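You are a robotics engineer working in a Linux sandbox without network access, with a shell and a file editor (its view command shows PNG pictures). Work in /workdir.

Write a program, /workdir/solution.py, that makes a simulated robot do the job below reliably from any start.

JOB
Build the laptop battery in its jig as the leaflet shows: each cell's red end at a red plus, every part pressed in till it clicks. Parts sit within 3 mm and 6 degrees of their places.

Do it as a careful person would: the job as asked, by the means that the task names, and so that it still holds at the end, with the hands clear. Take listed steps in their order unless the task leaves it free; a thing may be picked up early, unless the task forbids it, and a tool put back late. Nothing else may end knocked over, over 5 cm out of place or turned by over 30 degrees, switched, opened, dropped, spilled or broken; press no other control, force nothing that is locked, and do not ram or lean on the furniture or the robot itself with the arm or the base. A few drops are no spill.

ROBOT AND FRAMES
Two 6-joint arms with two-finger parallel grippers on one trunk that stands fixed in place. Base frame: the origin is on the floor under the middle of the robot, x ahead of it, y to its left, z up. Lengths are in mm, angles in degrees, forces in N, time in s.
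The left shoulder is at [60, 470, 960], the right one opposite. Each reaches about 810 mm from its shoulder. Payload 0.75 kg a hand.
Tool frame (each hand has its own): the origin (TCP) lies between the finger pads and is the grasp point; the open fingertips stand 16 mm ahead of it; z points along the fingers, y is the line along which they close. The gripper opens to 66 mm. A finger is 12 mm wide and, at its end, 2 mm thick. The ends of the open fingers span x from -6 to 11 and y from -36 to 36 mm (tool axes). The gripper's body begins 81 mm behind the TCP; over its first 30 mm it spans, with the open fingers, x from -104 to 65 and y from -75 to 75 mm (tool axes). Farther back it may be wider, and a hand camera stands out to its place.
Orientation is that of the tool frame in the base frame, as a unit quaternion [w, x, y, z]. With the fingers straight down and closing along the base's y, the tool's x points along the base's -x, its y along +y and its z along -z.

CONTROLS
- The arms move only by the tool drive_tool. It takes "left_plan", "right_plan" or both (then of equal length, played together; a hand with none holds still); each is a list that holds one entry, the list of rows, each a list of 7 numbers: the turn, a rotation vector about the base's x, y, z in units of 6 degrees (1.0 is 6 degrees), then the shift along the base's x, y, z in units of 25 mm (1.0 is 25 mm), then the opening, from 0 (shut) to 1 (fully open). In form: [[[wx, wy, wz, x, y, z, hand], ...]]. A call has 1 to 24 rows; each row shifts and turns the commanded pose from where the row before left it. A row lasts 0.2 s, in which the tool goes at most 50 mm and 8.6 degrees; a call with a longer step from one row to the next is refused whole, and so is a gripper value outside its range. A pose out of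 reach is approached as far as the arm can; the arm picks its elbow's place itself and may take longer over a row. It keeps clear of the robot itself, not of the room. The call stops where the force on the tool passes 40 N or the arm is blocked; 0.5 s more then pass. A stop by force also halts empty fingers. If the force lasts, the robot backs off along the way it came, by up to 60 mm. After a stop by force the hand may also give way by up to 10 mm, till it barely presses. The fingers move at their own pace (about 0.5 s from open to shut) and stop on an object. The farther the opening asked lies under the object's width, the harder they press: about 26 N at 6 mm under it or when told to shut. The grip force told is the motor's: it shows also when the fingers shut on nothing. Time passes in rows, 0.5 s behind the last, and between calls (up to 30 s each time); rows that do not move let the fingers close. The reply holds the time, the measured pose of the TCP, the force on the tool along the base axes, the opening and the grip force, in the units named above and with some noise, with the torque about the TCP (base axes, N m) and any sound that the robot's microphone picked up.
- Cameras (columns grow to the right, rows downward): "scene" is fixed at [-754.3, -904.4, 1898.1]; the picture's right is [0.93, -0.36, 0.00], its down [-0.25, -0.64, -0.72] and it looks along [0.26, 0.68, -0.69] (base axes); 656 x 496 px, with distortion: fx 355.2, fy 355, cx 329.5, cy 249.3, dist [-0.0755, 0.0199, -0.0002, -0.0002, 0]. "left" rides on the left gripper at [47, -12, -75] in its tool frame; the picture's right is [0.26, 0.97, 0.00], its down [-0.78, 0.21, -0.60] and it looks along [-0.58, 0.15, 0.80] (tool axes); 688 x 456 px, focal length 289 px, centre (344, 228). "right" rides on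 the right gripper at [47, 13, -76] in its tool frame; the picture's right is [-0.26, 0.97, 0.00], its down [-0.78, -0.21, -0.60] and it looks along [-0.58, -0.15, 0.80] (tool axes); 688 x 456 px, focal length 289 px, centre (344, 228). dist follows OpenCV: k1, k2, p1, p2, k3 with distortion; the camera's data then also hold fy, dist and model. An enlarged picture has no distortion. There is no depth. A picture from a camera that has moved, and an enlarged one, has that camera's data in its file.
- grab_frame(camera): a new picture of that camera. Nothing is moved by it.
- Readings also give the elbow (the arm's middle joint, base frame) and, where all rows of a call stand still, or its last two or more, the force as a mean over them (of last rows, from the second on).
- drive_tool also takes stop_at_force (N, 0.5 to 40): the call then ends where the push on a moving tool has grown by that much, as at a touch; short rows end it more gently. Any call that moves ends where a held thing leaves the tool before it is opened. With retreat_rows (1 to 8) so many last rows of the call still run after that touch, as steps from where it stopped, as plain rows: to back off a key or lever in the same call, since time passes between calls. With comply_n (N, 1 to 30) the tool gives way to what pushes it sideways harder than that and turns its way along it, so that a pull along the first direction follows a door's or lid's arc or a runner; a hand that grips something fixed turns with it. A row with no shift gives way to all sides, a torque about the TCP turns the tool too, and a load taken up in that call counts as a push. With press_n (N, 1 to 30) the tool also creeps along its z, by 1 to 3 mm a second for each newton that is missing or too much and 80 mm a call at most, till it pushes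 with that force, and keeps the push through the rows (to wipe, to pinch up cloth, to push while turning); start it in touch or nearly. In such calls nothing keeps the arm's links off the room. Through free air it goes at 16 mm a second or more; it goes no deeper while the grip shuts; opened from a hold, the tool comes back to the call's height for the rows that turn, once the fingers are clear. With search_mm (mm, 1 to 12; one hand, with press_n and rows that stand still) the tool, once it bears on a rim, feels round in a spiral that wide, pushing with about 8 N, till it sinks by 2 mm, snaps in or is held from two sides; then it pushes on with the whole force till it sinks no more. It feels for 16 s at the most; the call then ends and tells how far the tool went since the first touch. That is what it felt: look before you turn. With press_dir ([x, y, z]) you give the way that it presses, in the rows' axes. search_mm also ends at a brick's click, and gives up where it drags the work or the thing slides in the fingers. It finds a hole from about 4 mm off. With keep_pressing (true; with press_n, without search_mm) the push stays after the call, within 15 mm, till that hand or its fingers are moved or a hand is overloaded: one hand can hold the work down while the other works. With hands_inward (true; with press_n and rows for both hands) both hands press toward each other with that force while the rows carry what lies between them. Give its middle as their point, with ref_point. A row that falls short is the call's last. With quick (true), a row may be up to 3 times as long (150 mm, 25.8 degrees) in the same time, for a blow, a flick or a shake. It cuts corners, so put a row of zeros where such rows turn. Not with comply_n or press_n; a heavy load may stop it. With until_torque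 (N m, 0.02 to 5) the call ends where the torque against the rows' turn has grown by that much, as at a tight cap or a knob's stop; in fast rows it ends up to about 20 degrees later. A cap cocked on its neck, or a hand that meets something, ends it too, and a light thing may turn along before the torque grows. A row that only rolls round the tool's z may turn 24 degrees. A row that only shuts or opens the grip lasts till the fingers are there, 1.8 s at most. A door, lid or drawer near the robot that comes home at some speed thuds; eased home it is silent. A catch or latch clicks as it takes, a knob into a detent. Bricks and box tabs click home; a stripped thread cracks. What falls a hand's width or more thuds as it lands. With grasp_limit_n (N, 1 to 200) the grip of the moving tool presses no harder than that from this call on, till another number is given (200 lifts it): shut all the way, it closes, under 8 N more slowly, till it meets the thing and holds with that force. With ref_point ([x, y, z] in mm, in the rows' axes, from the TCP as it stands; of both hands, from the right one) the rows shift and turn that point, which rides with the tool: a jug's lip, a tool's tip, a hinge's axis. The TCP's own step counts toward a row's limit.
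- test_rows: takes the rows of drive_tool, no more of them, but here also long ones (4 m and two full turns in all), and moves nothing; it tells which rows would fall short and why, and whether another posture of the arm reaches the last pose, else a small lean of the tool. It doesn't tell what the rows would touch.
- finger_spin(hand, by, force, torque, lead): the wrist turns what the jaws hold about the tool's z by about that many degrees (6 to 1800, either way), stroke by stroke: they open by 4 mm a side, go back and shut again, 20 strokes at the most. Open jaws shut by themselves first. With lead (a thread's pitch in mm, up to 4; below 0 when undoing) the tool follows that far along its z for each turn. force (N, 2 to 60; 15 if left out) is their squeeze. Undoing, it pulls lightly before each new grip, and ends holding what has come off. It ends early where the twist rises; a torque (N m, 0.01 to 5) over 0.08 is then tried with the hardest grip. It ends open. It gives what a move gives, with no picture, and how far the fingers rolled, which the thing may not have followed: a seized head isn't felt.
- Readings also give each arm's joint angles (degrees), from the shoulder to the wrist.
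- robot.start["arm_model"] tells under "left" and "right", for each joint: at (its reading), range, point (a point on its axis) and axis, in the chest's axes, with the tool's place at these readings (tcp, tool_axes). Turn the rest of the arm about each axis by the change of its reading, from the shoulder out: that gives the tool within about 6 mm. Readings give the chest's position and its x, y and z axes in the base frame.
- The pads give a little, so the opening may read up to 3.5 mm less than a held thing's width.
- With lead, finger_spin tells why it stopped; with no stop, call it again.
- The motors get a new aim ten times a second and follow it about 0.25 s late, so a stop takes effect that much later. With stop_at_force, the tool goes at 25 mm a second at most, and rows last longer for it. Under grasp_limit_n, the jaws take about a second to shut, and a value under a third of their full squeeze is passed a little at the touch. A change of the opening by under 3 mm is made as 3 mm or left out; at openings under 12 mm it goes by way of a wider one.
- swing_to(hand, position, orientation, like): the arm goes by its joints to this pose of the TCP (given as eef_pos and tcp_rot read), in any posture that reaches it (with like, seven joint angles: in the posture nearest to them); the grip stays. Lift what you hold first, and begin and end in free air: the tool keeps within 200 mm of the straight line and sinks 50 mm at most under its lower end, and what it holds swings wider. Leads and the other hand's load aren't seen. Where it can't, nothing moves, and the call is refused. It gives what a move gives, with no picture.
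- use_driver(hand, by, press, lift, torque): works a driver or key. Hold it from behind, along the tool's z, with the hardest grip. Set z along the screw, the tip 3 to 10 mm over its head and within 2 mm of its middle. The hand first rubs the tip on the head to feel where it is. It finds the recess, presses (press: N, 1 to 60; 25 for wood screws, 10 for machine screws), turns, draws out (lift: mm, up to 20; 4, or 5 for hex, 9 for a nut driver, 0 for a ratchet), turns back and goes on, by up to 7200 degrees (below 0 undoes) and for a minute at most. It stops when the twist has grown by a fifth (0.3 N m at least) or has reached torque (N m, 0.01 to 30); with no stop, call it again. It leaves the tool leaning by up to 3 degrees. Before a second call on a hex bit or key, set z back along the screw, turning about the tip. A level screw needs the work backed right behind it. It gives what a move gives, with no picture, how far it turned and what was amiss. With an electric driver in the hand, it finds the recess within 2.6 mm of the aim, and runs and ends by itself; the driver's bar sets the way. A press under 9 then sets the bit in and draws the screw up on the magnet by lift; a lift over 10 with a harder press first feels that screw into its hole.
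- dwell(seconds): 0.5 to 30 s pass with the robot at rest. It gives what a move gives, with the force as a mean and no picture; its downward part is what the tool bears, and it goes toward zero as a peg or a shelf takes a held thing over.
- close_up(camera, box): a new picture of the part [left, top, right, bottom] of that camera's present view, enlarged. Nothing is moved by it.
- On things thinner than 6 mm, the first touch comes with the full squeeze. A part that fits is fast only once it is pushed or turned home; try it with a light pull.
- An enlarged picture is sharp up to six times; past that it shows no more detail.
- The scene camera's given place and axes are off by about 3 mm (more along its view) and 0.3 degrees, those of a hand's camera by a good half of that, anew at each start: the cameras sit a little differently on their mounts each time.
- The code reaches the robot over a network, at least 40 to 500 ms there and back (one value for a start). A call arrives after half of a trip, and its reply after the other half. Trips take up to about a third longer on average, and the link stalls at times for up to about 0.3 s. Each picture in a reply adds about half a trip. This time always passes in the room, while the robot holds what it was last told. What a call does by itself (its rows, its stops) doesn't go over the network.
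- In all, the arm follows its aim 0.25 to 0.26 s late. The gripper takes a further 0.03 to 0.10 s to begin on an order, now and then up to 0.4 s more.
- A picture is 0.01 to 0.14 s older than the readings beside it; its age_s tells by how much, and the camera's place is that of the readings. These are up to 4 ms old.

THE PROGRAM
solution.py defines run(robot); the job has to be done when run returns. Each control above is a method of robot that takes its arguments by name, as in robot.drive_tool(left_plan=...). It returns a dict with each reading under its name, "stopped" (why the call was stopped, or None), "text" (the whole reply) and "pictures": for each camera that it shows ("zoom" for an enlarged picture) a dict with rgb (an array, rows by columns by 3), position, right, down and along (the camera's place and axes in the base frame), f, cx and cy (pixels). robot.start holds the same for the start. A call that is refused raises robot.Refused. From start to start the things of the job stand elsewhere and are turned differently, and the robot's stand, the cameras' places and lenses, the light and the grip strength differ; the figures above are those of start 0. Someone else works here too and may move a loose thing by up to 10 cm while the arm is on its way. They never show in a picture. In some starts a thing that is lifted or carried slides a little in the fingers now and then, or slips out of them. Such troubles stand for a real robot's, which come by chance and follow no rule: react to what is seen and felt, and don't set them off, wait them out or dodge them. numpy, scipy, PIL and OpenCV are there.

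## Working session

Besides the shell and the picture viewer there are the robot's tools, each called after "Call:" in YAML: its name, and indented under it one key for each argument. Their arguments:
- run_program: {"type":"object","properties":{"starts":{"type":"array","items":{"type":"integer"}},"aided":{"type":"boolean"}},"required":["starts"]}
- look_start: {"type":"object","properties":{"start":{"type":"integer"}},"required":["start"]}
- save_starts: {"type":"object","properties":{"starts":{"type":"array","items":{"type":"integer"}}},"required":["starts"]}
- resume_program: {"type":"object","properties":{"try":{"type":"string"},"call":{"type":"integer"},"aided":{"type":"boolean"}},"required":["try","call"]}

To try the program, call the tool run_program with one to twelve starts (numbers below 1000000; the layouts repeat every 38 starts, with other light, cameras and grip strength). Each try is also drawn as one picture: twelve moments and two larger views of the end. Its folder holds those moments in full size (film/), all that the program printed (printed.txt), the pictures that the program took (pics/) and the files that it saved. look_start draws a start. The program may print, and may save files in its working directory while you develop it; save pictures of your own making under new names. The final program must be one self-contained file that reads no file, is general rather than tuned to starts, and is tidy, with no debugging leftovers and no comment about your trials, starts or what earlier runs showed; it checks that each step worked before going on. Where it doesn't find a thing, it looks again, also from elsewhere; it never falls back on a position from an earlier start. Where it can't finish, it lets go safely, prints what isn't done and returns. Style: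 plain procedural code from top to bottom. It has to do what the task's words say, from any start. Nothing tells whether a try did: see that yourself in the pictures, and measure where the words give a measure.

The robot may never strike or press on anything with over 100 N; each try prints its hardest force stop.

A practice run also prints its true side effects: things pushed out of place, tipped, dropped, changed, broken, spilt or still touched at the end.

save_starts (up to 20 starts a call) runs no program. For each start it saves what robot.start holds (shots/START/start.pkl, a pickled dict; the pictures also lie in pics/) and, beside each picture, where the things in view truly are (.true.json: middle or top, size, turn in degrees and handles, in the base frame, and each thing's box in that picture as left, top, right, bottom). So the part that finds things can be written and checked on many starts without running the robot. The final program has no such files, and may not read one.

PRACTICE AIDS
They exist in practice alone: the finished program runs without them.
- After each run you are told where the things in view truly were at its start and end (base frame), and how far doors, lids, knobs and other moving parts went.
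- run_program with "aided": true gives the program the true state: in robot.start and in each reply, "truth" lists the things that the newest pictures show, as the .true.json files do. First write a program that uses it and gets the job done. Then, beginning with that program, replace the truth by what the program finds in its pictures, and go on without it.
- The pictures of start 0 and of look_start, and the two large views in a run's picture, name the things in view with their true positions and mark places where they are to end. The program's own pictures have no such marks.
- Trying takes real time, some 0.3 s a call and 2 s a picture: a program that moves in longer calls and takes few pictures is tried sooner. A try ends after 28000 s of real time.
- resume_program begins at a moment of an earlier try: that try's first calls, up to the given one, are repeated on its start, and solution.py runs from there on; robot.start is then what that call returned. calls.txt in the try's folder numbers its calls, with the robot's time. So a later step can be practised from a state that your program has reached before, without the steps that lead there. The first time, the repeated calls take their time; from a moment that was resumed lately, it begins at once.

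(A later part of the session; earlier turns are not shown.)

```bash
cd /workdir && cat src/d_*.py src/e_*.py
```

```text
# ---------------------------------------------------------------- fitting models to pictures

def project(view, X):
    d = apply(inv(view["T"]), X)
    return view["c"] + view["f"] * d[..., :2] / np.maximum(d[..., 2:], 1e-3)


def rays(view, uv):
    uv = (np.asarray(uv, float) - view["c"]) / view["f"]
    return np.concatenate([uv, np.ones(uv.shape[:-1] + (1,))], -1) @ view["T"][:3, :3].T


def on_level(view, uv, z):
    d, eye = rays(view, uv), view["T"][:3, 3]
    return eye + d * ((z - eye[2]) / np.minimum(d[..., 2], -1e-3))[..., None]


def visible(view, X, solids=()):
    """Which points lie in the picture, hidden neither by the solids nor by what covers the view."""
    uv, eye = project(view, X), view["T"][:3, 3]
    ok = (uv > 3).all(1) & (uv < 2 * view["c"] - 4).all(1) & ((X - eye) @ view["T"][:3, 2] > 20)
    ok[ok] = ~hidden(X[ok], eye, view["covers"], 0.3)
    ok[ok] = ~hidden(X[ok], eye, solids)
    return ok


def edge_points(solids, view, step):
    """Points along the edges of the solids that the view shows, with their directions."""
    e = np.vstack([s["edges"] for s in solids])
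    eye = view["T"][:3, 3]
    to_eye = unit(eye - e[:, :2].mean(1))
    f1, f2 = (e[:, 2] * to_eye).sum(1), (e[:, 3] * to_eye).sum(1)
    bend = (e[:, 2] * e[:, 3]).sum(1)
    e = e[np.where((bend > 0.9) & (bend < 0.99999), f1 * f2 < 0, np.maximum(f1, f2) > 0.03)]
    span = e[:, 1] - e[:, 0]
    length, along = np.linalg.norm(span, axis=1), unit(span)
    foot = e[:, 0] + along * np.clip(((eye - e[:, 0]) * along).sum(1), 0, length)[:, None]
    count = np.clip(np.round(length * view["f"] / np.linalg.norm(foot - eye, axis=1) / step), 1, 80).astype(int)
    which = np.repeat(np.arange(len(e)), count)
    share = (np.arange(count.sum()) - (np.cumsum(count) - count)[which] + 0.5) / count[which]
    X = e[which, 0] + span[which] * share[:, None]
    ok = visible(view, X, solids)
    return X[ok], along[which[ok]]


def edge_normals(view, X, along):
    uv = project(view, X)
    t = unit(project(view, X + 0.1 * along) - uv)
    return uv, np.c_[-t[:, 1], t[:, 0]]


def edge_distances(view):
    """For six directions, each pixel's distance from the nearest edge that runs that way."""
    if "distances" not in view["kept"]:
        smooth = cv2.GaussianBlur(view["tone"], (0, 0), 0.6)
        gx, gy = cv2.Sobel(smooth, -1, 1, 0), cv2.Sobel(smooth, -1, 0, 1)
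        channel = (gx ** 2 + gy ** 2).argmax(2)[..., None]
        gx, gy = (np.take_along_axis(g, channel, 2)[..., 0] * 25 for g in (gx, gy))
        edges = cv2.Canny(gx.astype(np.int16), gy.astype(np.int16), 30, 55, L2gradient=True) > 0
        angle = np.arctan2(gy, gx)
        masks = [edges & (np.abs(np.sin(angle - k * np.pi / 6)) < 0.42) for k in range(6)]
        view["kept"]["distances"] = np.stack([cv2.distanceTransform((~m).astype(np.uint8), cv2.DIST_L2, 3)
                                              for m in masks]).clip(0, 99).astype(np.float16)
    return view["kept"]["distances"]


def edge_candidates(view, uv, normal, reach, most=4):
    """For each point the offsets along its normal of the strongest colour steps, and how strong they are."""
    offsets = np.arange(-reach - 2, reach + 3)
    tangent = np.c_[normal[:, 1], -normal[:, 0]]
    profile = 0
    for aside in (-2, -1, 0, 1, 2):
        at = ((uv + aside * tangent)[:, None] + normal[:, None] * offsets[:, None]).astype(np.float32)
        profile = profile + cv2.remap(view["tone"], at, None, cv2.INTER_LINEAR, borderMode=cv2.BORDER_REPLICATE) / 5
    g = np.linalg.norm(profile[:, 2:] - profile[:, :-2], axis=2)
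    before, here, after = g[:, :-2], g[:, 1:-1], g[:, 2:]
    peak = np.where((here >= before) & (here > after), here, 0)
    best = np.argsort(-peak, 1)[:, :most]
    fine = 0.5 * (before - after) / np.minimum(before - 2 * here + after, -1e-6)
    strength = np.take_along_axis(peak, best, 1) ** 2
    return best - reach + np.clip(np.take_along_axis(fine, best, 1), -0.5, 0.5), strength / (strength + 1.0)


def scatter_search(solids, views, cov, tries):
    """Of many small moves drawn at random, the one that lays the solids' edges best on the pictures' edges."""
    rng = np.random.default_rng(0)
    spread = np.linalg.cholesky(cov).T
    parents, sets = np.zeros((1, 6)), []

    def pixels(view, X, d):
        P = apply((inv(view["T"]) @ pose_of(d)), X).astype(np.float32)
        return P[..., :2] * (np.float32(view["f"]) / np.maximum(P[..., 2:], 1)) + view["c"].astype(np.float32)

    for view in views:
        X, along = edge_points(solids, view, 6.0)
        pick = rng.permutation(len(X))[:300 // len(views)]
        if len(pick) > 8:
            normal = edge_normals(view, X[pick], along[pick])[1]
            way = np.round(np.arctan2(normal[:, 1], normal[:, 0]) * 6 / np.pi).astype(int) % 6
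            sway = np.linalg.norm(pixels(view, X[pick], spread) - pixels(view, X[pick], parents), axis=0).mean()
            sets.append((view, X[pick], way, edge_distances(view), sway))
    for share in (1.0, 0.4, 0.18, 0.08) if sets else ():
        draws = parents[rng.integers(len(parents), size=tries)] + rng.normal(size=(tries, 6)) * share
        draws[:len(parents)] = parents
        score = -0.004 * (draws ** 2).sum(1)
        for view, X, way, distance, sway in sets:
            uv = np.round(pixels(view, X, draws @ spread)).astype(np.int32)
            h, w = distance.shape[1:]
            inside = (uv >= 0).all(2) & (uv[..., 0] < w) & (uv[..., 1] < h)
            miss = distance[way, uv[..., 1].clip(0, h - 1), uv[..., 0].clip(0, w - 1)].astype(np.float32)
            width = max(1.2, 0.3 * share * sway)
            score += np.where(inside, 1 / (1 + (miss / width) ** 2), 0.2).mean(1) / len(sets)
        parents = draws[np.argsort(-score)[:max(3, int(40 * share))]]
    return parents[0] @ spread


def seen_in(view, T):
    """The same view, told in the frame T."""
    back = inv(T)
    return {**view, "T": back @ view["T"], "covers": moved(view["covers"], back)}


def fit(solids, views, T, cov, tries=800):
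    """Fit a model's pose to the pictures, starting from T, which is in doubt by cov in the model's own frame.

    Tells the pose, its covariance, the share of the visible edges that were found and how many points were tried."""
    views = [seen_in(view, T) for view in views]
    d = scatter_search(solids, views, cov, tries) if tries else np.zeros(6)
    prior = np.linalg.inv(cov)
    share, seen, A = 0.0, 0, prior
    for reach, widths in ((7, (3, 2.5, 2)), (5, (2, 1.5, 1.2)), (3, (1.2, 1, 0.9, 0.9))):
        placed, rows = moved(solids, pose_of(d)), []
        for view in views:
            X, along = edge_points(placed, view, 5.0)
            if len(X):
                uv, normal = edge_normals(view, X, along)
                G = np.stack([((project(view, X + 0.01 * e) - uv) * normal).sum(1) / 0.01 for e in np.eye(3)], 1)
                rows.append((np.c_[np.cross(X - d[3:], G), G], *edge_candidates(view, uv, normal, reach)))
        if not rows:
            break
        J, offset, strength = (np.vstack(part) for part in zip(*rows))
        step = np.zeros(6)
        for width in widths:
            weight = strength * np.exp(-0.5 * ((offset - (J @ step)[:, None]) / width) ** 2)
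            weight /= weight.sum(1, keepdims=True) + 0.1
            A = 0.15 * (J.T * weight.sum(1)) @ J + prior
            step = np.linalg.solve(A, 0.15 * J.T @ (weight * offset).sum(1) - prior @ d)
        d = np.r_[turn_of(turn(step[:3]) @ turn(d[:3])), d[3:] + step[3:]]
        close = np.abs(offset - (J @ step)[:, None]) < 1.2
        share, seen = float(((strength * close).max(1) > 0.15).mean()), len(J)
    return {"T": T @ pose_of(d), "cov": np.linalg.inv(A), "share": share, "seen": seen, "surprise": d @ prior @ d}


# ---------------------------------------------------------------- getting about

DOWN = euler("Y", 180)


def placed(parts):
    return [solid for part in parts for solid in moved(KINDS[part["kind"]]["solids"], part["T"])]


def load_solids(arm):
    """What the hand holds, in the tool's frame."""
    return moved(KINDS[arm["holds"]["kind"]]["solids"], arm["grasp"]) if arm["holds"] else []


def link_solids(arm, q):
    """The upper arm and the forearm."""
    T = pose_of(arm["errors"][:6]) @ arm["base"]
    axes = link_axes(arm, q + arm["errors"][6:12])[0][:2]
    joints = arm["shoulder"] + np.cumsum(np.vstack([np.zeros(3), axes * arm["lengths"][:2, None]]), 0)
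    side = unit(np.cross(*axes))
    rings = [circle(55, 4) @ (side, np.cross(side, axis)) for axis in axes]
    return moved([loft(a + r, b + r, False) for a, b, r in zip(joints, joints[1:], rings)], T)


def arm_solids(arm):
    return moved(finger_solids(arm["width"]) + BODY, tool_pose(arm)) + link_solids(arm, arm["q"])


def lying(arm):
    """The parts whose places are known and that are in no hand."""
    return [part for part in arm["parts"] if part is not arm["holds"] and part is not arm["other"]["holds"]]


def scenery(arm, but=None):
    stand = moved(STAND, pose_of(arm["errors"][:6]) @ arm["base"])
    return TABLE + FIXTURES + SHELL + stand + placed(part for part in lying(arm) if part is not but)


def surroundings(arm):
    """All that the hand must keep clear of."""
    other = arm["other"]
    return scenery(arm) + arm_solids(other) + moved(load_solids(other), tool_pose(other))


def hand_points(arm):
    return np.vstack([skin(finger_solids(arm["width"]) + load_solids(arm), 9), skin(BODY, 24)])


def travel(robot, arm, goal):
    """Go through free air to the joint angles goal, by a raised way if the direct one is not clear."""
    start, points, around = arm["q"], hand_points(arm), surroundings(arm)
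    ends = clearance(apply(tool_pose(arm, np.array([start, goal])), points), around, 25).min(1)
    best = None
    for lift in (0, 3, 6, 10, 15, 22, 30):
        up = np.array([0, -lift, 0, 0, 0, 0])
        corners = np.array([start, start + up, goal + up, goal])
        path = np.vstack([np.linspace(a, b, 2 + int(np.abs(b - a) @ (9, 9, 8, 4, 4, 4) / 36))[1:]
                          for a, b in zip(corners, corners[1:]) if np.any(a != b)] or [goal])
        poses = tool_pose(arm, path)
        room = clearance(apply(poses, points), around, 25).min(1)
        from_ends = np.linalg.norm(poses[:, None, :3, 3] - tool_pose(arm, corners[[0, 3]])[:, :3, 3], axis=2)
        lack = (np.minimum((ends - 1 + 0.15 * from_ends).min(1), 22) - room).max()
        if best is None or lack < best[0]:
            best = lack, path
        if lack <= 0:
            break
    return follow(robot, arm, best[1])


def park(robot, arm):
    side = np.sign(arm["shoulder"][1])
    goal = backward(arm, frame(DOWN, arm["shoulder"] + (260, 20 * side, 20)))
    if np.abs(arm["q"] - goal)[:3].max() > 6:
        goal[5] = arm["q"][5].clip(-90, 90)
        travel(robot, arm, goal)


# ---------------------------------------------------------------- looking

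def camera_pose(arm, q=None, errors=None):
    return tool_pose(arm, q, errors) @ arm["mount"]


def view_of(picture, T, covers):
    tone = cv2.GaussianBlur(np.sqrt(picture["rgb"].astype(np.float32) + 8), (0, 0), 0.6)
    return {"rgb": picture["rgb"], "tone": tone, "f": picture["f"], "c": np.array([picture["cx"], picture["cy"]]),
            "T": T, "covers": covers, "kept": {}}


def measure_mount(arm, picture):
    """Find from the fingers in a picture how the camera truly sits on the hand."""
    u, _, v = np.linalg.svd(np.array([picture["right"], picture["down"], picture["along"]]).T)
    given = inv(forward(arm, arm["q"])) @ frame(u @ v, picture["position"])
    fingers = moved(finger_solids(arm["width"]), inv(given))
    found = fit(fingers, [view_of(picture, np.eye(4), [])], np.eye(4), doubt(0.15, 1.8))
    arm["mount"] = given @ inv(found["T"])
    arm["lens"] = {"f": picture["f"], "c": np.array([picture["cx"], picture["cy"]])}
    return found["share"] > 0.6


def take_view(robot, arm):
    """A new picture from the hand's camera, placed where the arm believes the camera to be."""
    picture = robot.grab_frame(camera=arm["hand"])["pictures"][arm["hand"]]
    keep = np.exp(-np.abs(arm["q"] - arm["seen_at"]).sum() / 50)
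    fading = np.r_[np.ones(12), np.full(6, keep)]
    arm["errors"], arm["doubt"] = arm["errors"] * fading, arm["doubt"] * np.outer(fading, fading)
    arm["doubt"][12:, 12:] += (1.02 - keep ** 2) * DRIFT
    arm["seen_at"] = arm["q"]
    return placed_view(arm, view_of(picture, None, []))


def placed_view(arm, view):
    own = moved(finger_solids(arm["width"]), tool_pose(arm))
    return {**view, "T": camera_pose(arm), "covers": own + arm_solids(arm["other"]), "q": arm["q"]}


def sway(arm):
    """How each of the arm's errors moves the scene before its camera."""
    others = camera_pose(arm, errors=arm["errors"] + 1e-4 * np.eye(18))
    return numbers_of(camera_pose(arm) @ inv(others)).T / 1e-4


def learn(arm, found):
    """Correct the arm's errors by where a picture shows the jig."""
    truly = inv(found["T"]) @ camera_pose(arm)
    before, P = arm["errors"], arm["doubt"]
    for _ in range(3):
        H = sway(arm)
        C = H @ P @ H.T
        K = P @ H.T @ np.linalg.inv(C)
        arm["errors"] = before + K @ (numbers_of(camera_pose(arm) @ inv(truly)) + H @ (arm["errors"] - before))
    arm["doubt"] = P - K @ (C - found["cov"]) @ K.T


def look(robot, arm):
    """Take a picture and sharpen the arm's knowledge of its place by the jig and the board in it."""
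    view = take_view(robot, arm)
    H = sway(arm)
    cov = H @ arm["doubt"] @ H.T
    covered = {**view, "covers": view["covers"] + placed(arm["parts"])}
    found = fit(SHELL + FIXTURES, [covered], np.eye(4), cov, 800 if cov[3:, 3:].trace() > 4 else 0)
    trace("look", arm, view, found)
    if found["seen"] > 40 and found["share"] > 0.5 and found["surprise"] < 45:
        learn(arm, found)
    carry(arm)
    return placed_view(arm, view)


def find_jig(arm, view):
    """The first fix, from the six red pluses in the shell. Tells whether it was found."""
    r, g, b = np.moveaxis(view["rgb"].astype(float), 2, 0)
    _, _, stats, centres = cv2.connectedComponentsWithStats(((r > 1.6 * g + 10) & (r > 1.6 * b + 10)).astype(np.uint8))
    spots = on_level(view, centres[(stats[:, 4] > 5) & (stats[:, 4] < 400)], 3)
    guesses = {}
    for a in spots:
        for c in spots:
            d = c - a
            if abs(np.linalg.norm(d) - 71) < 11 and d[1] > abs(d[0]):
                R = euler("Z", np.degrees(np.arctan2(-d[0], d[1])))
                for plus in PLUSES:
                    T = frame(R, a - R @ plus)
                    miss = np.linalg.norm(apply(T, PLUSES)[:, None] - spots, axis=2).min(1)
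                    guesses[tuple(np.round(T[:2, 3] / 12))] = (np.clip(1 - miss / 12, 0, 1).sum(), T)
    best = sorted((guess for guess in guesses.values() if guess[0] > 2.5), key=lambda guess: -guess[0])[:3]
    fits = [fit(SHELL + FIXTURES, [view], T, doubt((3, 3, 1.5), (2, 3, 9)), 2500) for _, T in best]
    found = max(fits, key=lambda f: f["share"], default=None)
    trace("jig", arm, view, found)
    if not found or found["share"] < 0.55 or found["seen"] < 200:
        return False
    learn(arm, found)
    return True


def look_pose(arm, points, distances, avoid=(), leans=(0, 18, 36)):
    """Joint angles near the present ones from which the camera sees these points well, or None.

    The line of sight keeps away from those of the views in avoid."""
    points = np.array(points, float).reshape(-1, 3)
    middle = points.mean(0)
    ways = [(way, lean) for lean in leans for way in range(0, 360 if lean else 1, 45)]
    tilts = turn(np.array([np.radians(lean) * euler("Z", way)[0] for way, lean in ways]))
    R = (tilts[:, None] @ euler("Z", np.arange(0, 360, 20)[:, None]) @ DOWN).reshape(-1, 3, 3)
    eye = {**arm["lens"], "T": arm["mount"]}
    aims = unit(rays(eye, eye["c"] * [(1, 0.3), (1, 0.5)]))
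    T = np.concatenate([frame(R, middle - R @ (arm["mount"][:3, 3] + far * aim)) for far in distances for aim in aims])
    q = joints_for(arm, T)
    sight = unit(middle - apply(T, arm["mount"][:3, 3]))
    cost = strain(arm, q) + np.abs(q - arm["q"]) @ (1, 1, 1, 0.6, 0.6, 0.5) / 200 + 2 * (1 + sight[:, 2])
    cost += np.repeat(np.arange(len(distances)), 2 * len(R)) * 0.4
    for view in avoid:
        apart = np.degrees(np.arccos(np.clip(sight @ unit(middle - view["T"][:3, 3]), -1, 1)))
        cost += 3 * np.clip(1 - apart / 32, 0, 1)
    T, q, cost = (a[np.isfinite(cost)] for a in (T, q, cost))
    if not len(q):
        return None
    eye["covers"] = finger_solids(arm["width"]) + load_solids(arm)
    rough = (points[None] + np.vstack([np.eye(3)[:2], -np.eye(3)[:2]])[:, None] * 7).reshape(-1, 3)
    cost += 6 * (1 - visible(eye, apply(inv(T), rough).reshape(-1, 3)).reshape(len(T), -1).mean(1))
    hand, around, other = hand_points(arm), surroundings(arm), arm_solids(arm["other"])
    for i in np.argsort(cost)[:150]:
        blocked = hidden(points, apply(T[i], arm["mount"][:3, 3]), other).mean()
        if blocked < 0.3 and clearance(apply(T[i], hand), around, 20).min() > 16:
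            return q[i]
    return None


def look_at(robot, arm, points, distances, avoid=(), leans=(0, 18, 36)):
    q = look_pose(arm, points, distances, avoid, leans)
    if q is None:
        return None
    travel(robot, arm, q)
    return look(robot, arm)


def get_bearings(robot, arm):
    """Find the jig, and learn the arm's errors from views of it from several sides."""
    for x, y in ((0, 0), (0, 110), (0, -110), (60, 0), (-60, 0), (60, 150), (60, -150), (-60, 150), (-60, -150)):
        q = look_pose(arm, PLUSES + (x, y, 0), (300, 260), leans=(0, 15))
        if q is not None:
            travel(robot, arm, q)
            if find_jig(arm, take_view(robot, arm)):
                break
    else:
        return []
    views = []
    for y, far in ((0, 230), (60, 180), (-60, 180), (0, 190)):
        view = look_at(robot, arm, PLUSES * (1, 0.5, 1) + (0, y, 0), (far, far + 50), views[-2:])
        views += [view] if view else []
    return views
```

```bash
cd /workdir && cat src/f_*.py src/g_*.py
```

```text
# ---------------------------------------------------------------- finding the parts

def colours(view):
    """Each pixel's kind of colour, with what the hands and the jig account for marked as covered."""
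    if "colours" not in view["kept"]:
        r, g, b = np.moveaxis(view["tone"] ** 2 - 4, 2, 0)
        r, b = r / g, b / g
        grey = (np.abs(r - 1.03) < 0.12) & (b > 0.78) & (b < 1.08)
        kinds = np.select([(r < 0.68) & (b < 0.92) & (b - r > 0.09), (r > 1.5) & (b > 0.68), (r > 1.05) & (b < 0.74),
                           (r + b > 2.12) & (b > 1.12) & (b > r), grey & (g > 135), grey, r < 0.91], range(7), OTHER)
        h, w = kinds.shape
        X = on_level(view, np.stack(np.meshgrid(np.arange(1.5, w, 4), np.arange(1.5, h, 4)), -1), 0).reshape(-1, 3)
        near = np.abs(X[:, :2]).max(1) < 330

        def shade(solids, where):
            mask = np.zeros(len(X), np.uint8)
            mask[where] = hidden(X[where], view["T"][:3, 3], solids, 1.0)
            return cv2.resize(mask.reshape(-(-h // 4), -1), (w, h)) > 0

        kinds[(kinds == DARK) & shade(OUTLINE, near) | (kinds == LIGHT) & shade(FIXTURES[1:], near)] = COVERED
        kinds[shade(view["covers"], slice(None))] = COVERED
        view["kept"]["colours"] = np.pad(kinds.astype(np.uint8), 1, constant_values=COVERED)
    return view["kept"]["colours"]


def paint_match(kind, views, T):
    """For poses T of a part: how well the pictures show its colours (-1 to 1), and what share of them is in view."""
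    paint = KINDS[kind]["paint"]
    wanted = paint[:, 6].astype(int)
    marks = np.eye(9) * 2 - 1
    marks[:, COVERED] = marks[:LIGHT, LIGHT] = marks[:, OTHER] = marks[LIGHT, DARK] = marks[GROUND, :GROUND] = 0
    marks[GROUND, KINDS[kind]["key"]] = -1
    X, normals = apply(T, paint[:, :3]), paint[:, 3:6] @ np.swapaxes(T[..., :3, :3], -1, -2)
    total, count, facing_any, shown_any = 0, 3, False, False
    for view in views:
        picture = colours(view)
        uv = np.round(project(view, X) + 1).clip(0, np.array(picture.shape[::-1]) - 1).astype(int)
        seen = picture[uv[..., 1], uv[..., 0]]
        slant = (normals * unit(view["T"][:3, 3] - X)).sum(-1)
        weight = np.where(wanted == GROUND, 0.6 * (np.abs(slant) < 0.55), np.clip(2 * slant - 0.4, 0, 1))
        total = total + (weight * marks[wanted, seen]).sum(-1)
        count = count + (weight * np.where(seen == COVERED, 0.15, 1)).sum(-1)
        facing_any, shown_any = facing_any | (weight > 0.5), shown_any | (weight > 0.3) & (seen != COVERED)
    return total / count, (shown_any & facing_any).sum(-1) / np.maximum(facing_any.sum(-1), 1)


def ground_level(X):
    return np.where((np.abs(X[..., 0] - 45) < 150) & (np.abs(X[..., 1]) < 320), 0.0, -8.0)


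def rest_poses(kind, roll, places, floor=-8.0):
    """Poses of a part that lies rolled this way at places (x, y, heading): flat, or tipped over the board's edge."""
    size = np.abs(euler("Y", roll)) @ KINDS[kind]["half"] * (0.01 if kind == "cell" else 1, 1, 1)
    feet = np.array([(x, y, 0) for x in (-1, 0, 1) for y in np.linspace(-1, 1, 7)]) * size
    steps = np.linspace(-1, 1, 9)
    slopes = np.array([(x, y, 0) for x in steps for y in steps]) * np.minimum(8 / size, 0.6)
    heading = euler("Z", places[:, 2:])
    ground = np.maximum(ground_level(apply(frame(heading, places), feet)), floor)
    heights = (ground[:, None] - slopes @ feet.T).max(2) + 0.2 * np.abs(slopes).sum(1)
    tilt = turn(np.arctan(np.cross(slopes[heights.argmin(1)], UP)))
    return frame(heading @ tilt @ euler("Y", roll), np.c_[places[:, :2], heights.min(1) + size[2]])


def rough_pose(kind, views, spot, roll, floor):
    """The pose near a spot, lying rolled this way, at which a part's colours match the pictures best."""
    rng = np.random.default_rng(0)
    reach = 0.6 * KINDS[kind]["half"][1] + 4
    best = np.array([(*spot[:2], 0)])
    for share in (1, 0.25, 0.12, 0.05):
        tries = 1500 if share == 1 else 500
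        moves = rng.normal(size=(tries, 3)) * share * (reach, reach, 120 * share ** 0.3)
        places = np.vstack([best, best[rng.integers(len(best), size=tries)] + moves])
        T = rest_poses(kind, roll, places, floor)
        score = paint_match(kind, views, T)[0]
        order = np.argsort(-score)
        best = places[order[:12]]
    return score[order[0]], T[order[0]]


def fit_part(kind, views, T, cov, others=(), tries=600):
    """Fit a part's edges to the pictures and judge the result by its edges and its colours."""
    around = FIXTURES + SHELL + placed(others)
    near = [s for s in around if np.abs(s["corners"].mean(0) - T[:3, 3]).max() < np.ptp(s["corners"], axis=0).max() + 140]
    if kind == "cell":
        cov = cov * np.outer(*[(1, 0.01, 1, 1, 1, 1)] * 2)
    found = fit(KINDS[kind]["solids"], [{**v, "covers": v["covers"] + near} for v in views], T, cov, tries)
    found["paint"], found["shown"] = paint_match(kind, views, found["T"])
    found["good"] = found["paint"] > 0.4 and found["share"] > 0.55 and found["seen"] > 20
    return found


def identify(kind, views, spot, others):
    """The best fit of a part of this kind near a spot, however it lies there, on the table or on something."""
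    raised = clearance(np.array([(*spot[:2], 4)]), OUTLINE + placed(others))[0] < 4
    guesses = [rough_pose(kind, views, spot, roll, floor)
               for roll in KINDS[kind]["rolls"] for floor in ((3, 12, 20) if raised else (-8,))]
    guesses.sort(key=lambda guess: -guess[0])
    fits = []
    for score, T in guesses[:3]:
        if score > max(0.25, guesses[0][0] - 0.25):
            found = fit_part(kind, views, T, doubt((4, 9, 4), 2.5), others)
            fits.append(fit_part(kind, views, found["T"], doubt((4, 9, 4), 2.5), others))
    return max(fits, key=lambda f: f["share"] + f["paint"] / 2, default=None)


def print_grains(kind, views, T, others):
    """How grainy the place of the part's print looks in each view that shows it, if the part lies at T."""
    middle, long, short, normal = (np.array(a, float) for a in KINDS[kind]["print"])
    u, v = (np.linspace(-1, 1, int(4 * np.linalg.norm(a)))[:, None] * a for a in (long, short))
    grains = []
    for pose in T @ KINDS[kind]["same"]:
        X = apply(pose, middle + u[None] + v[:, None])
        for view in views:
            sight = view["T"][:3, 3] - X.mean((0, 1))
            if (unit(sight) @ pose[:3, :3] @ normal > 0.33 and np.linalg.norm(sight) < 300
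                    and visible(view, X[::3, ::6].reshape(-1, 3), FIXTURES + TABLE + SHELL + placed(others)).mean() > 0.9):
                tone = cv2.remap(view["tone"][..., 0], project(view, X).astype(np.float32), None, cv2.INTER_LINEAR)
                grains.append((tone - cv2.blur(tone, (9, 1)))[:, 3:-3].std() / tone.mean())
    return grains


def spots_of(kind, view):
    """Places on the table where a picture shows a patch of a part's main colour, with the patch's area."""
    half = np.sort(KINDS[kind]["half"])
    mask = cv2.morphologyEx((colours(view) == KINDS[kind]["key"]).astype(np.uint8), cv2.MORPH_OPEN, np.ones((2, 2)))
    _, _, stats, centres = cv2.connectedComponentsWithStats(mask)
    X = on_level(view, centres[1:] - 1, 6)
    sight = X - view["T"][:3, 3]
    far = np.linalg.norm(sight, axis=1)
    area = stats[1:, 4] * (sight @ view["T"][:3, 2] / view["f"]) ** 2 / (4 * half[1] * half[2])
    ok = (area > 0.05) & (area < 3.5) & (far < 520) & (-sight[:, 2] > 0.45 * far) & in_zone(X)
    return [(a, x) for a, x in zip(area[ok], X[ok])]


def in_zone(X):
    return (X[..., 0] > -230) & (X[..., 0] < 310) & (np.abs(X[..., 1]) < 540)


def spot_parts(parts, views, tried):
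    """Add the parts that are still missing from the list and that the last of these views shows."""
    for kind, count in COUNTS.items():
        half = KINDS[kind]["half"]
        for _, spot in sorted(spots_of(kind, views[-1]), key=lambda s: -s[0])[:8]:
            if sum(part["kind"] == kind for part in parts) >= count:
                break
            if parts and clearance(spot[None], placed(parts))[0] < 5:
                continue
            others = [view for view in views[:-1] if visible(view, spot[None] + UP * 4)[0]
                      and np.linalg.norm(view["T"][:3, 3] - spot) < 450]
            found = identify(kind, others[-2:] + views[-1:], spot * (1, 1, 0) - 8 * UP, parts)
            trace("spot", kind, spot, found)
            if found and found["good"] and found["shown"] > 0.8:
                core = apply(found["T"], np.outer(np.linspace(-0.9, 0.9, 15), (0, half[1], 0)))
                if clearance(core, FIXTURES + OUTLINE[:0] + placed(parts)).min() > 0.4 * half.min():
                    parts.append({"kind": kind, "T": found["T"], "seated": False, "sure": False})


# ---------------------------------------------------------------- choosing grasps

PAD = np.array([(x, 0, TIP - z) for x in np.arange(-1, 8.1) for z in np.arange(0.25, 7, 0.5)])
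HAND_OVER = 3.0                                           # what passing a part to the other hand costs


def hold_cost(kind, grip, G):
    """How poorly these grasps hold: by little of the pads on the part, or far from its middle."""
    _, middle, half, _, _ = grip
    area = (np.abs(apply(G, PAD) - middle) <= half).all(-1).sum(-1) / 2
    inside = apply(inv(G), np.vstack([s["corners"] for s in KINDS[kind]["solids"]]))
    fits = (np.abs(inside[..., 0]).max(-1) > 50) & (np.abs(G[:, 1, 2]) < 0.72) | (inside[..., 2].min(-1) > -35)
    cost = 3 * np.exp(-area / 14) + (np.linalg.norm(apply(G, TIPS), axis=-1) / 55) ** 2
    return np.where(fits & (area >= 5), cost, np.inf)


def grasps_of(kind):
    """All ways to pinch a part: the tool's poses in the part's frame, the widths, and the costs."""
    if "grasps" not in KINDS[kind]:
        found = []
        for grip in KINDS[kind]["grips"]:
            axis, middle, half, places, depths = grip
            closing = np.eye(3)[axis]
            first = np.roll(np.eye(3), axis - 1, axis=0)
            R = turn(np.radians(np.arange(0, 360, 15))[:, None] * closing) @ first
            R = np.vstack([R, R @ euler("Z", 180)])
            G = np.vstack([frame(R, np.add(middle, (0, y, 0)) + R @ (depth * UP - TIPS)) for y in places for depth in depths])
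            if len(KINDS[kind]["same"]) > 2:
                G = G[G[:, 2, 2] < 0]
            cost = hold_cost(kind, grip, G)
            found.append([a[np.isfinite(cost)] for a in (G, np.full(len(G), 2.0 * half[axis]), cost)])
        KINDS[kind]["grasps"] = [np.concatenate(a) for a in zip(*found)]
    return KINDS[kind]["grasps"]


def finger_points(step):
    """Points on the shut hand, dense at the fingertips, and for each the way it goes when the hand opens."""
    fingers = finger_solids(0.1)
    fine, coarse = skin(fingers[::3], step), skin(fingers, 5 * step)
    X = np.vstack([fine[fine[:, 2] > TIP - 18], coarse[coarse[:, 2] <= TIP - 18]])
    body = skin(BODY, 45)
    ways = np.outer(np.r_[np.sign(X[:, 1]), np.zeros(len(body))], (0, 1, 0))
    return np.vstack([X, body]), ways


HAND, OPENS = finger_points(3.0)


def hand_room(T, openings, solids, most=6.0):
    """How far the hand stays from the solids at each of these poses. Its body is given a wider berth."""
    X = HAND + OPENS * (np.broadcast_to(openings, len(T))[:, None, None] / 2 + 0.5)
    berth = np.clip((TIP - 15 - HAND[:, 2]) / 10, 0, 9)
    return (clearance(X @ np.swapaxes(T[:, :3, :3], 1, 2) + T[:, None, :3, 3], solids, most + 9) - berth).min(1)


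def posture_cost(arm, T, away):
    """The cost of standing at these poses, and of standing a little way off them."""
    here, there = (strain(arm, joints_for(arm, pose)) for pose in (T, frame(p=away) @ T))
    return np.maximum(here, there)


def best_few(cost, most):
    order = np.argsort(cost)[:most]
    return order[np.isfinite(cost[order])]


def pick_costs(arm, part, G, widths, hold):
    """The cost of taking the lying part with each grasp, and how wide to open for it."""
    T = part["T"] @ G
    cost, openings = np.full(len(G), np.inf), np.minimum(widths + 12, WIDEST)
    lowest = apply(T, np.array([(-1.5, 0, TIP), (8.6, 0, TIP)]))[..., 2].min(-1) - np.abs(T[:, 2, 1]) * widths / 2
    i = np.flatnonzero((T[:, 2, 2] < -0.3) & (lowest > part["T"][2, 3] - 22))
    cost[i] = posture_cost(arm, T[i], 25 * UP) + 1 + T[i, 2, 2] + 2 * T[i, 2, 1] ** 2
    i = best_few(cost + hold, 700)
    around = scenery(arm, part)
    ground = hand_room(T[i], openings[i], around[:2])
    i, ground = i[ground > -0.1], ground[ground > -0.1]
    checked = np.full(len(G), np.inf)
    for margin in (6, 2.5) if len(i) else ():
        opening = np.minimum(widths[i] + 2 * margin, WIDEST)
        room = np.minimum(hand_room(T[i], opening, around[2:]), hand_room(T[i], widths[i], around[2:]) + 1)
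        room = np.minimum(room, hand_room(T[i] @ frame(p=-14 * UP), opening, around[2:]) - 1)
        total = np.where(room > 0, cost[i] + 2 * np.clip(1 - room / 3, 0, 1) + (6 - margin) / 4, np.inf)
        better = total < checked[i]
        checked[i[better]], openings[i[better]] = total[better], opening[better]
    return checked, openings


def place_costs(arm, part, seat, G, widths, hold):
    """The cost of putting the part into its seat with each grasp, and the height at which to let go."""
    kind = KINDS[part["kind"]]
    T = seat @ G
    cost, heights = np.full(len(G), np.inf), np.zeros(len(G))
    i = np.flatnonzero(T[:, 2, 2] < -0.3)
    cost[i] = posture_cost(arm, T[i], (kind["rim"] + 15) * UP) + 1 + T[i, 2, 2]
    i = best_few(cost + hold, 500)
    around, checked = scenery(arm, part), np.full(len(G), np.inf)
    for height in np.arange(0, kind["drop"] + 0.1) if len(i) else ():
        raised = shifted(T[i], height * UP)
        room = np.minimum(hand_room(raised, widths[i] - 1, around), hand_room(raised, widths[i] + 3, around))
        total = np.where(room > 0.3, cost[i] + np.clip(1 - room / 1.5, 0, 1) + 0.25 * height + 0.4 * (height > 0), np.inf)
        better = total < checked[i]
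        checked[i[better]], heights[i[better]] = total[better], height
    return checked, heights


def sharing_costs(grasp, width, G, widths):
    """The cost of the other hand's holding the part by each of G while one hand has it by grasp."""
    cost = np.full(len(G), np.inf)
    T = inv(grasp) @ G
    i = np.flatnonzero(T[:, 2, 2] < 0.55)
    if len(i):
        hand = finger_solids(width) + finger_solids(min(width + 12, WIDEST)) + BODY
        room = hand_room(T[i], np.minimum(widths[i] + 12, WIDEST), hand, 14)
        cost[i] = np.where(room > 4, HAND_OVER + 1.5 * np.clip(1 - room / 14, 0, 1) + np.clip(T[i, 2, 2], 0, 1), np.inf)
    return cost


def meeting(giver, given, taker, taken):
    """The cost and the part's pose of a place where both hands can hold it by these grasps, low over the table."""
    R = Rotation.random(5000, random_state=0).as_matrix()
    downs = np.maximum((R @ given[:3, 2])[:, 2], (R @ taken[:3, 2])[:, 2])
    across = np.sign(giver["shoulder"][1]) * (R @ (taken[:3, 2] - given[:3, 2]))[:, 1]
    R = R[(downs < 0.1) & (across > 0)]
    base = pose_of(giver["errors"][:6]) @ giver["base"]
    spots = [(*apply(base, (x, y, 0))[:2], z) for x in (330, 400, 470) for y in (-90, 0, 90) for z in (65, 95, 135)]
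    T = np.vstack([frame(R, spot) for spot in spots])
    cost = T[:, 2, 3] / 100 + 0.6 * (np.abs(T[:, 0, 3] - 9) < 60) * (np.abs(T[:, 1, 3]) < 150)
    for arm, G in ((giver, given), (taker, taken)):
        i = np.flatnonzero(np.isfinite(cost))
        cost[i] += posture_cost(arm, T[i] @ G, -50 * (T[i] @ G)[:, :3, 2]) if len(i) else 0
    i = best_few(cost, 150)
    for G in (given, taken) if len(i) else ():
        cost[i[hand_room(T[i] @ G, 40, scenery(giver), 15) < 12]] = np.inf
    i = i[np.argmin(cost[i])] if len(i) else 0
    return cost[i], T[i]


def spread_out(G, cost, most):
    """The cheapest grasps that differ clearly from each other."""
    chosen = []
    for i in best_few(cost, 400):
        if len(chosen) < most and all(np.dot(gap(G[i], G[j]), (1 / 20, 1 / 40)) > 1 for j in chosen):
            chosen.append(i)
    return chosen


def plan(arms, part, seat, shunned=()):
    """The cheapest way to bring a part to its seat, as a list of holds, each with its arm. Empty if there is none."""
    same = KINDS[part["kind"]]["same"]
    G, widths, hold = grasps_of(part["kind"])
    G, widths, hold = (same[:, None] @ G).reshape(-1, 4, 4), np.tile(widths, len(same)), np.tile(hold, len(same))

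    def alike(cost):
        return np.tile(cost.reshape(len(same), -1).min(0), len(same))

    def link(arm, i, **more):
        return {"arm": arm, "grasp": G[i], "width": widths[i], **more}

    ends = {arm["hand"]: hold + alike(place_costs(arm, part, seat, G, widths, hold)[0]) for arm in arms}
    firsts, routes = [], []
    for arm in arms:
        if arm["holds"] is part:
            first = {"arm": arm, "grasp": inv(arm["grasp"]), "width": arm["pinch"]}
            firsts.append((0.0, first))
            routes.append((placing(arm, seat)[0], [first]))
        elif arm["other"]["holds"] is not part:
            cost, openings = pick_costs(arm, part, G, widths, hold)
            for hand, grasp in shunned:
                cost += (hand == arm["hand"]) * 3 * (np.dot((1 / 8, 1 / 20), gap(grasp, G)) < 1)
            firsts += [(cost[i] + hold[i], link(arm, i, opening=openings[i])) for i in spread_out(G, cost + hold, 8)]
            i = np.argmin(cost + ends[arm["hand"]])
            routes.append((cost[i] + ends[arm["hand"]][i], [link(arm, i, opening=openings[i])]))
    best = min(routes, key=lambda route: route[0])
    for passes in (1, 2):
        routes = []
        for cost, first in firsts:
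            if cost + passes * (HAND_OVER + 1) < best[0]:
                arm = first["arm"]
                if passes == 1:
                    total = cost + ends[arm["other"]["hand"]]
                    i = best_few(total, 1200)
                    total[np.setdiff1d(np.arange(len(G)), i)] = np.inf
                    total[i] += sharing_costs(first["grasp"], first["width"], G[i], widths[i])
                    routes += [(total[j], [first, link(arm["other"], j)]) for j in spread_out(G, total, 3)]
                    continue
                i = best_few(hold + np.random.default_rng(0).random(len(G)), 900)
                middle = cost + hold[i] + sharing_costs(first["grasp"], first["width"], G[i], widths[i])
                i, middle = i[np.isfinite(middle)], middle[np.isfinite(middle)]
                for last in spread_out(G, ends[arm["hand"]], 3) if len(i) else ():
                    total = middle + ends[arm["hand"]][last] + sharing_costs(G[last], widths[last], G[i], widths[i])
                    routes += [(total[j], [first, link(arm["other"], i[j]), link(arm, last)]) for j in best_few(total, 1)]
        for cost, route in sorted(routes, key=lambda route: route[0])[:14]:
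            for a, b in zip(route, route[1:]):
                if cost + 0.65 < best[0]:
                    extra, b["meeting"] = meeting(a["arm"], a["grasp"], b["arm"], b["grasp"])
                    cost += extra
                else:
                    cost = np.inf
            best = min(best, (cost, route), key=lambda route: route[0])
    trace("plan", part, best)
    return best[1] if np.isfinite(best[0]) else []


def placing(arm, seat):
    """For the part as it is held: the cost of seating it, which way round it goes in, and the height of release."""
    same = KINDS[arm["holds"]["kind"]]["same"]
    cost, heights = place_costs(arm, arm["holds"], seat, same @ inv(arm["grasp"]), np.full(len(same), arm["pinch"]), 0)
    i = np.argmin(cost)
    return cost[i], seat @ same[i], heights[i]
```

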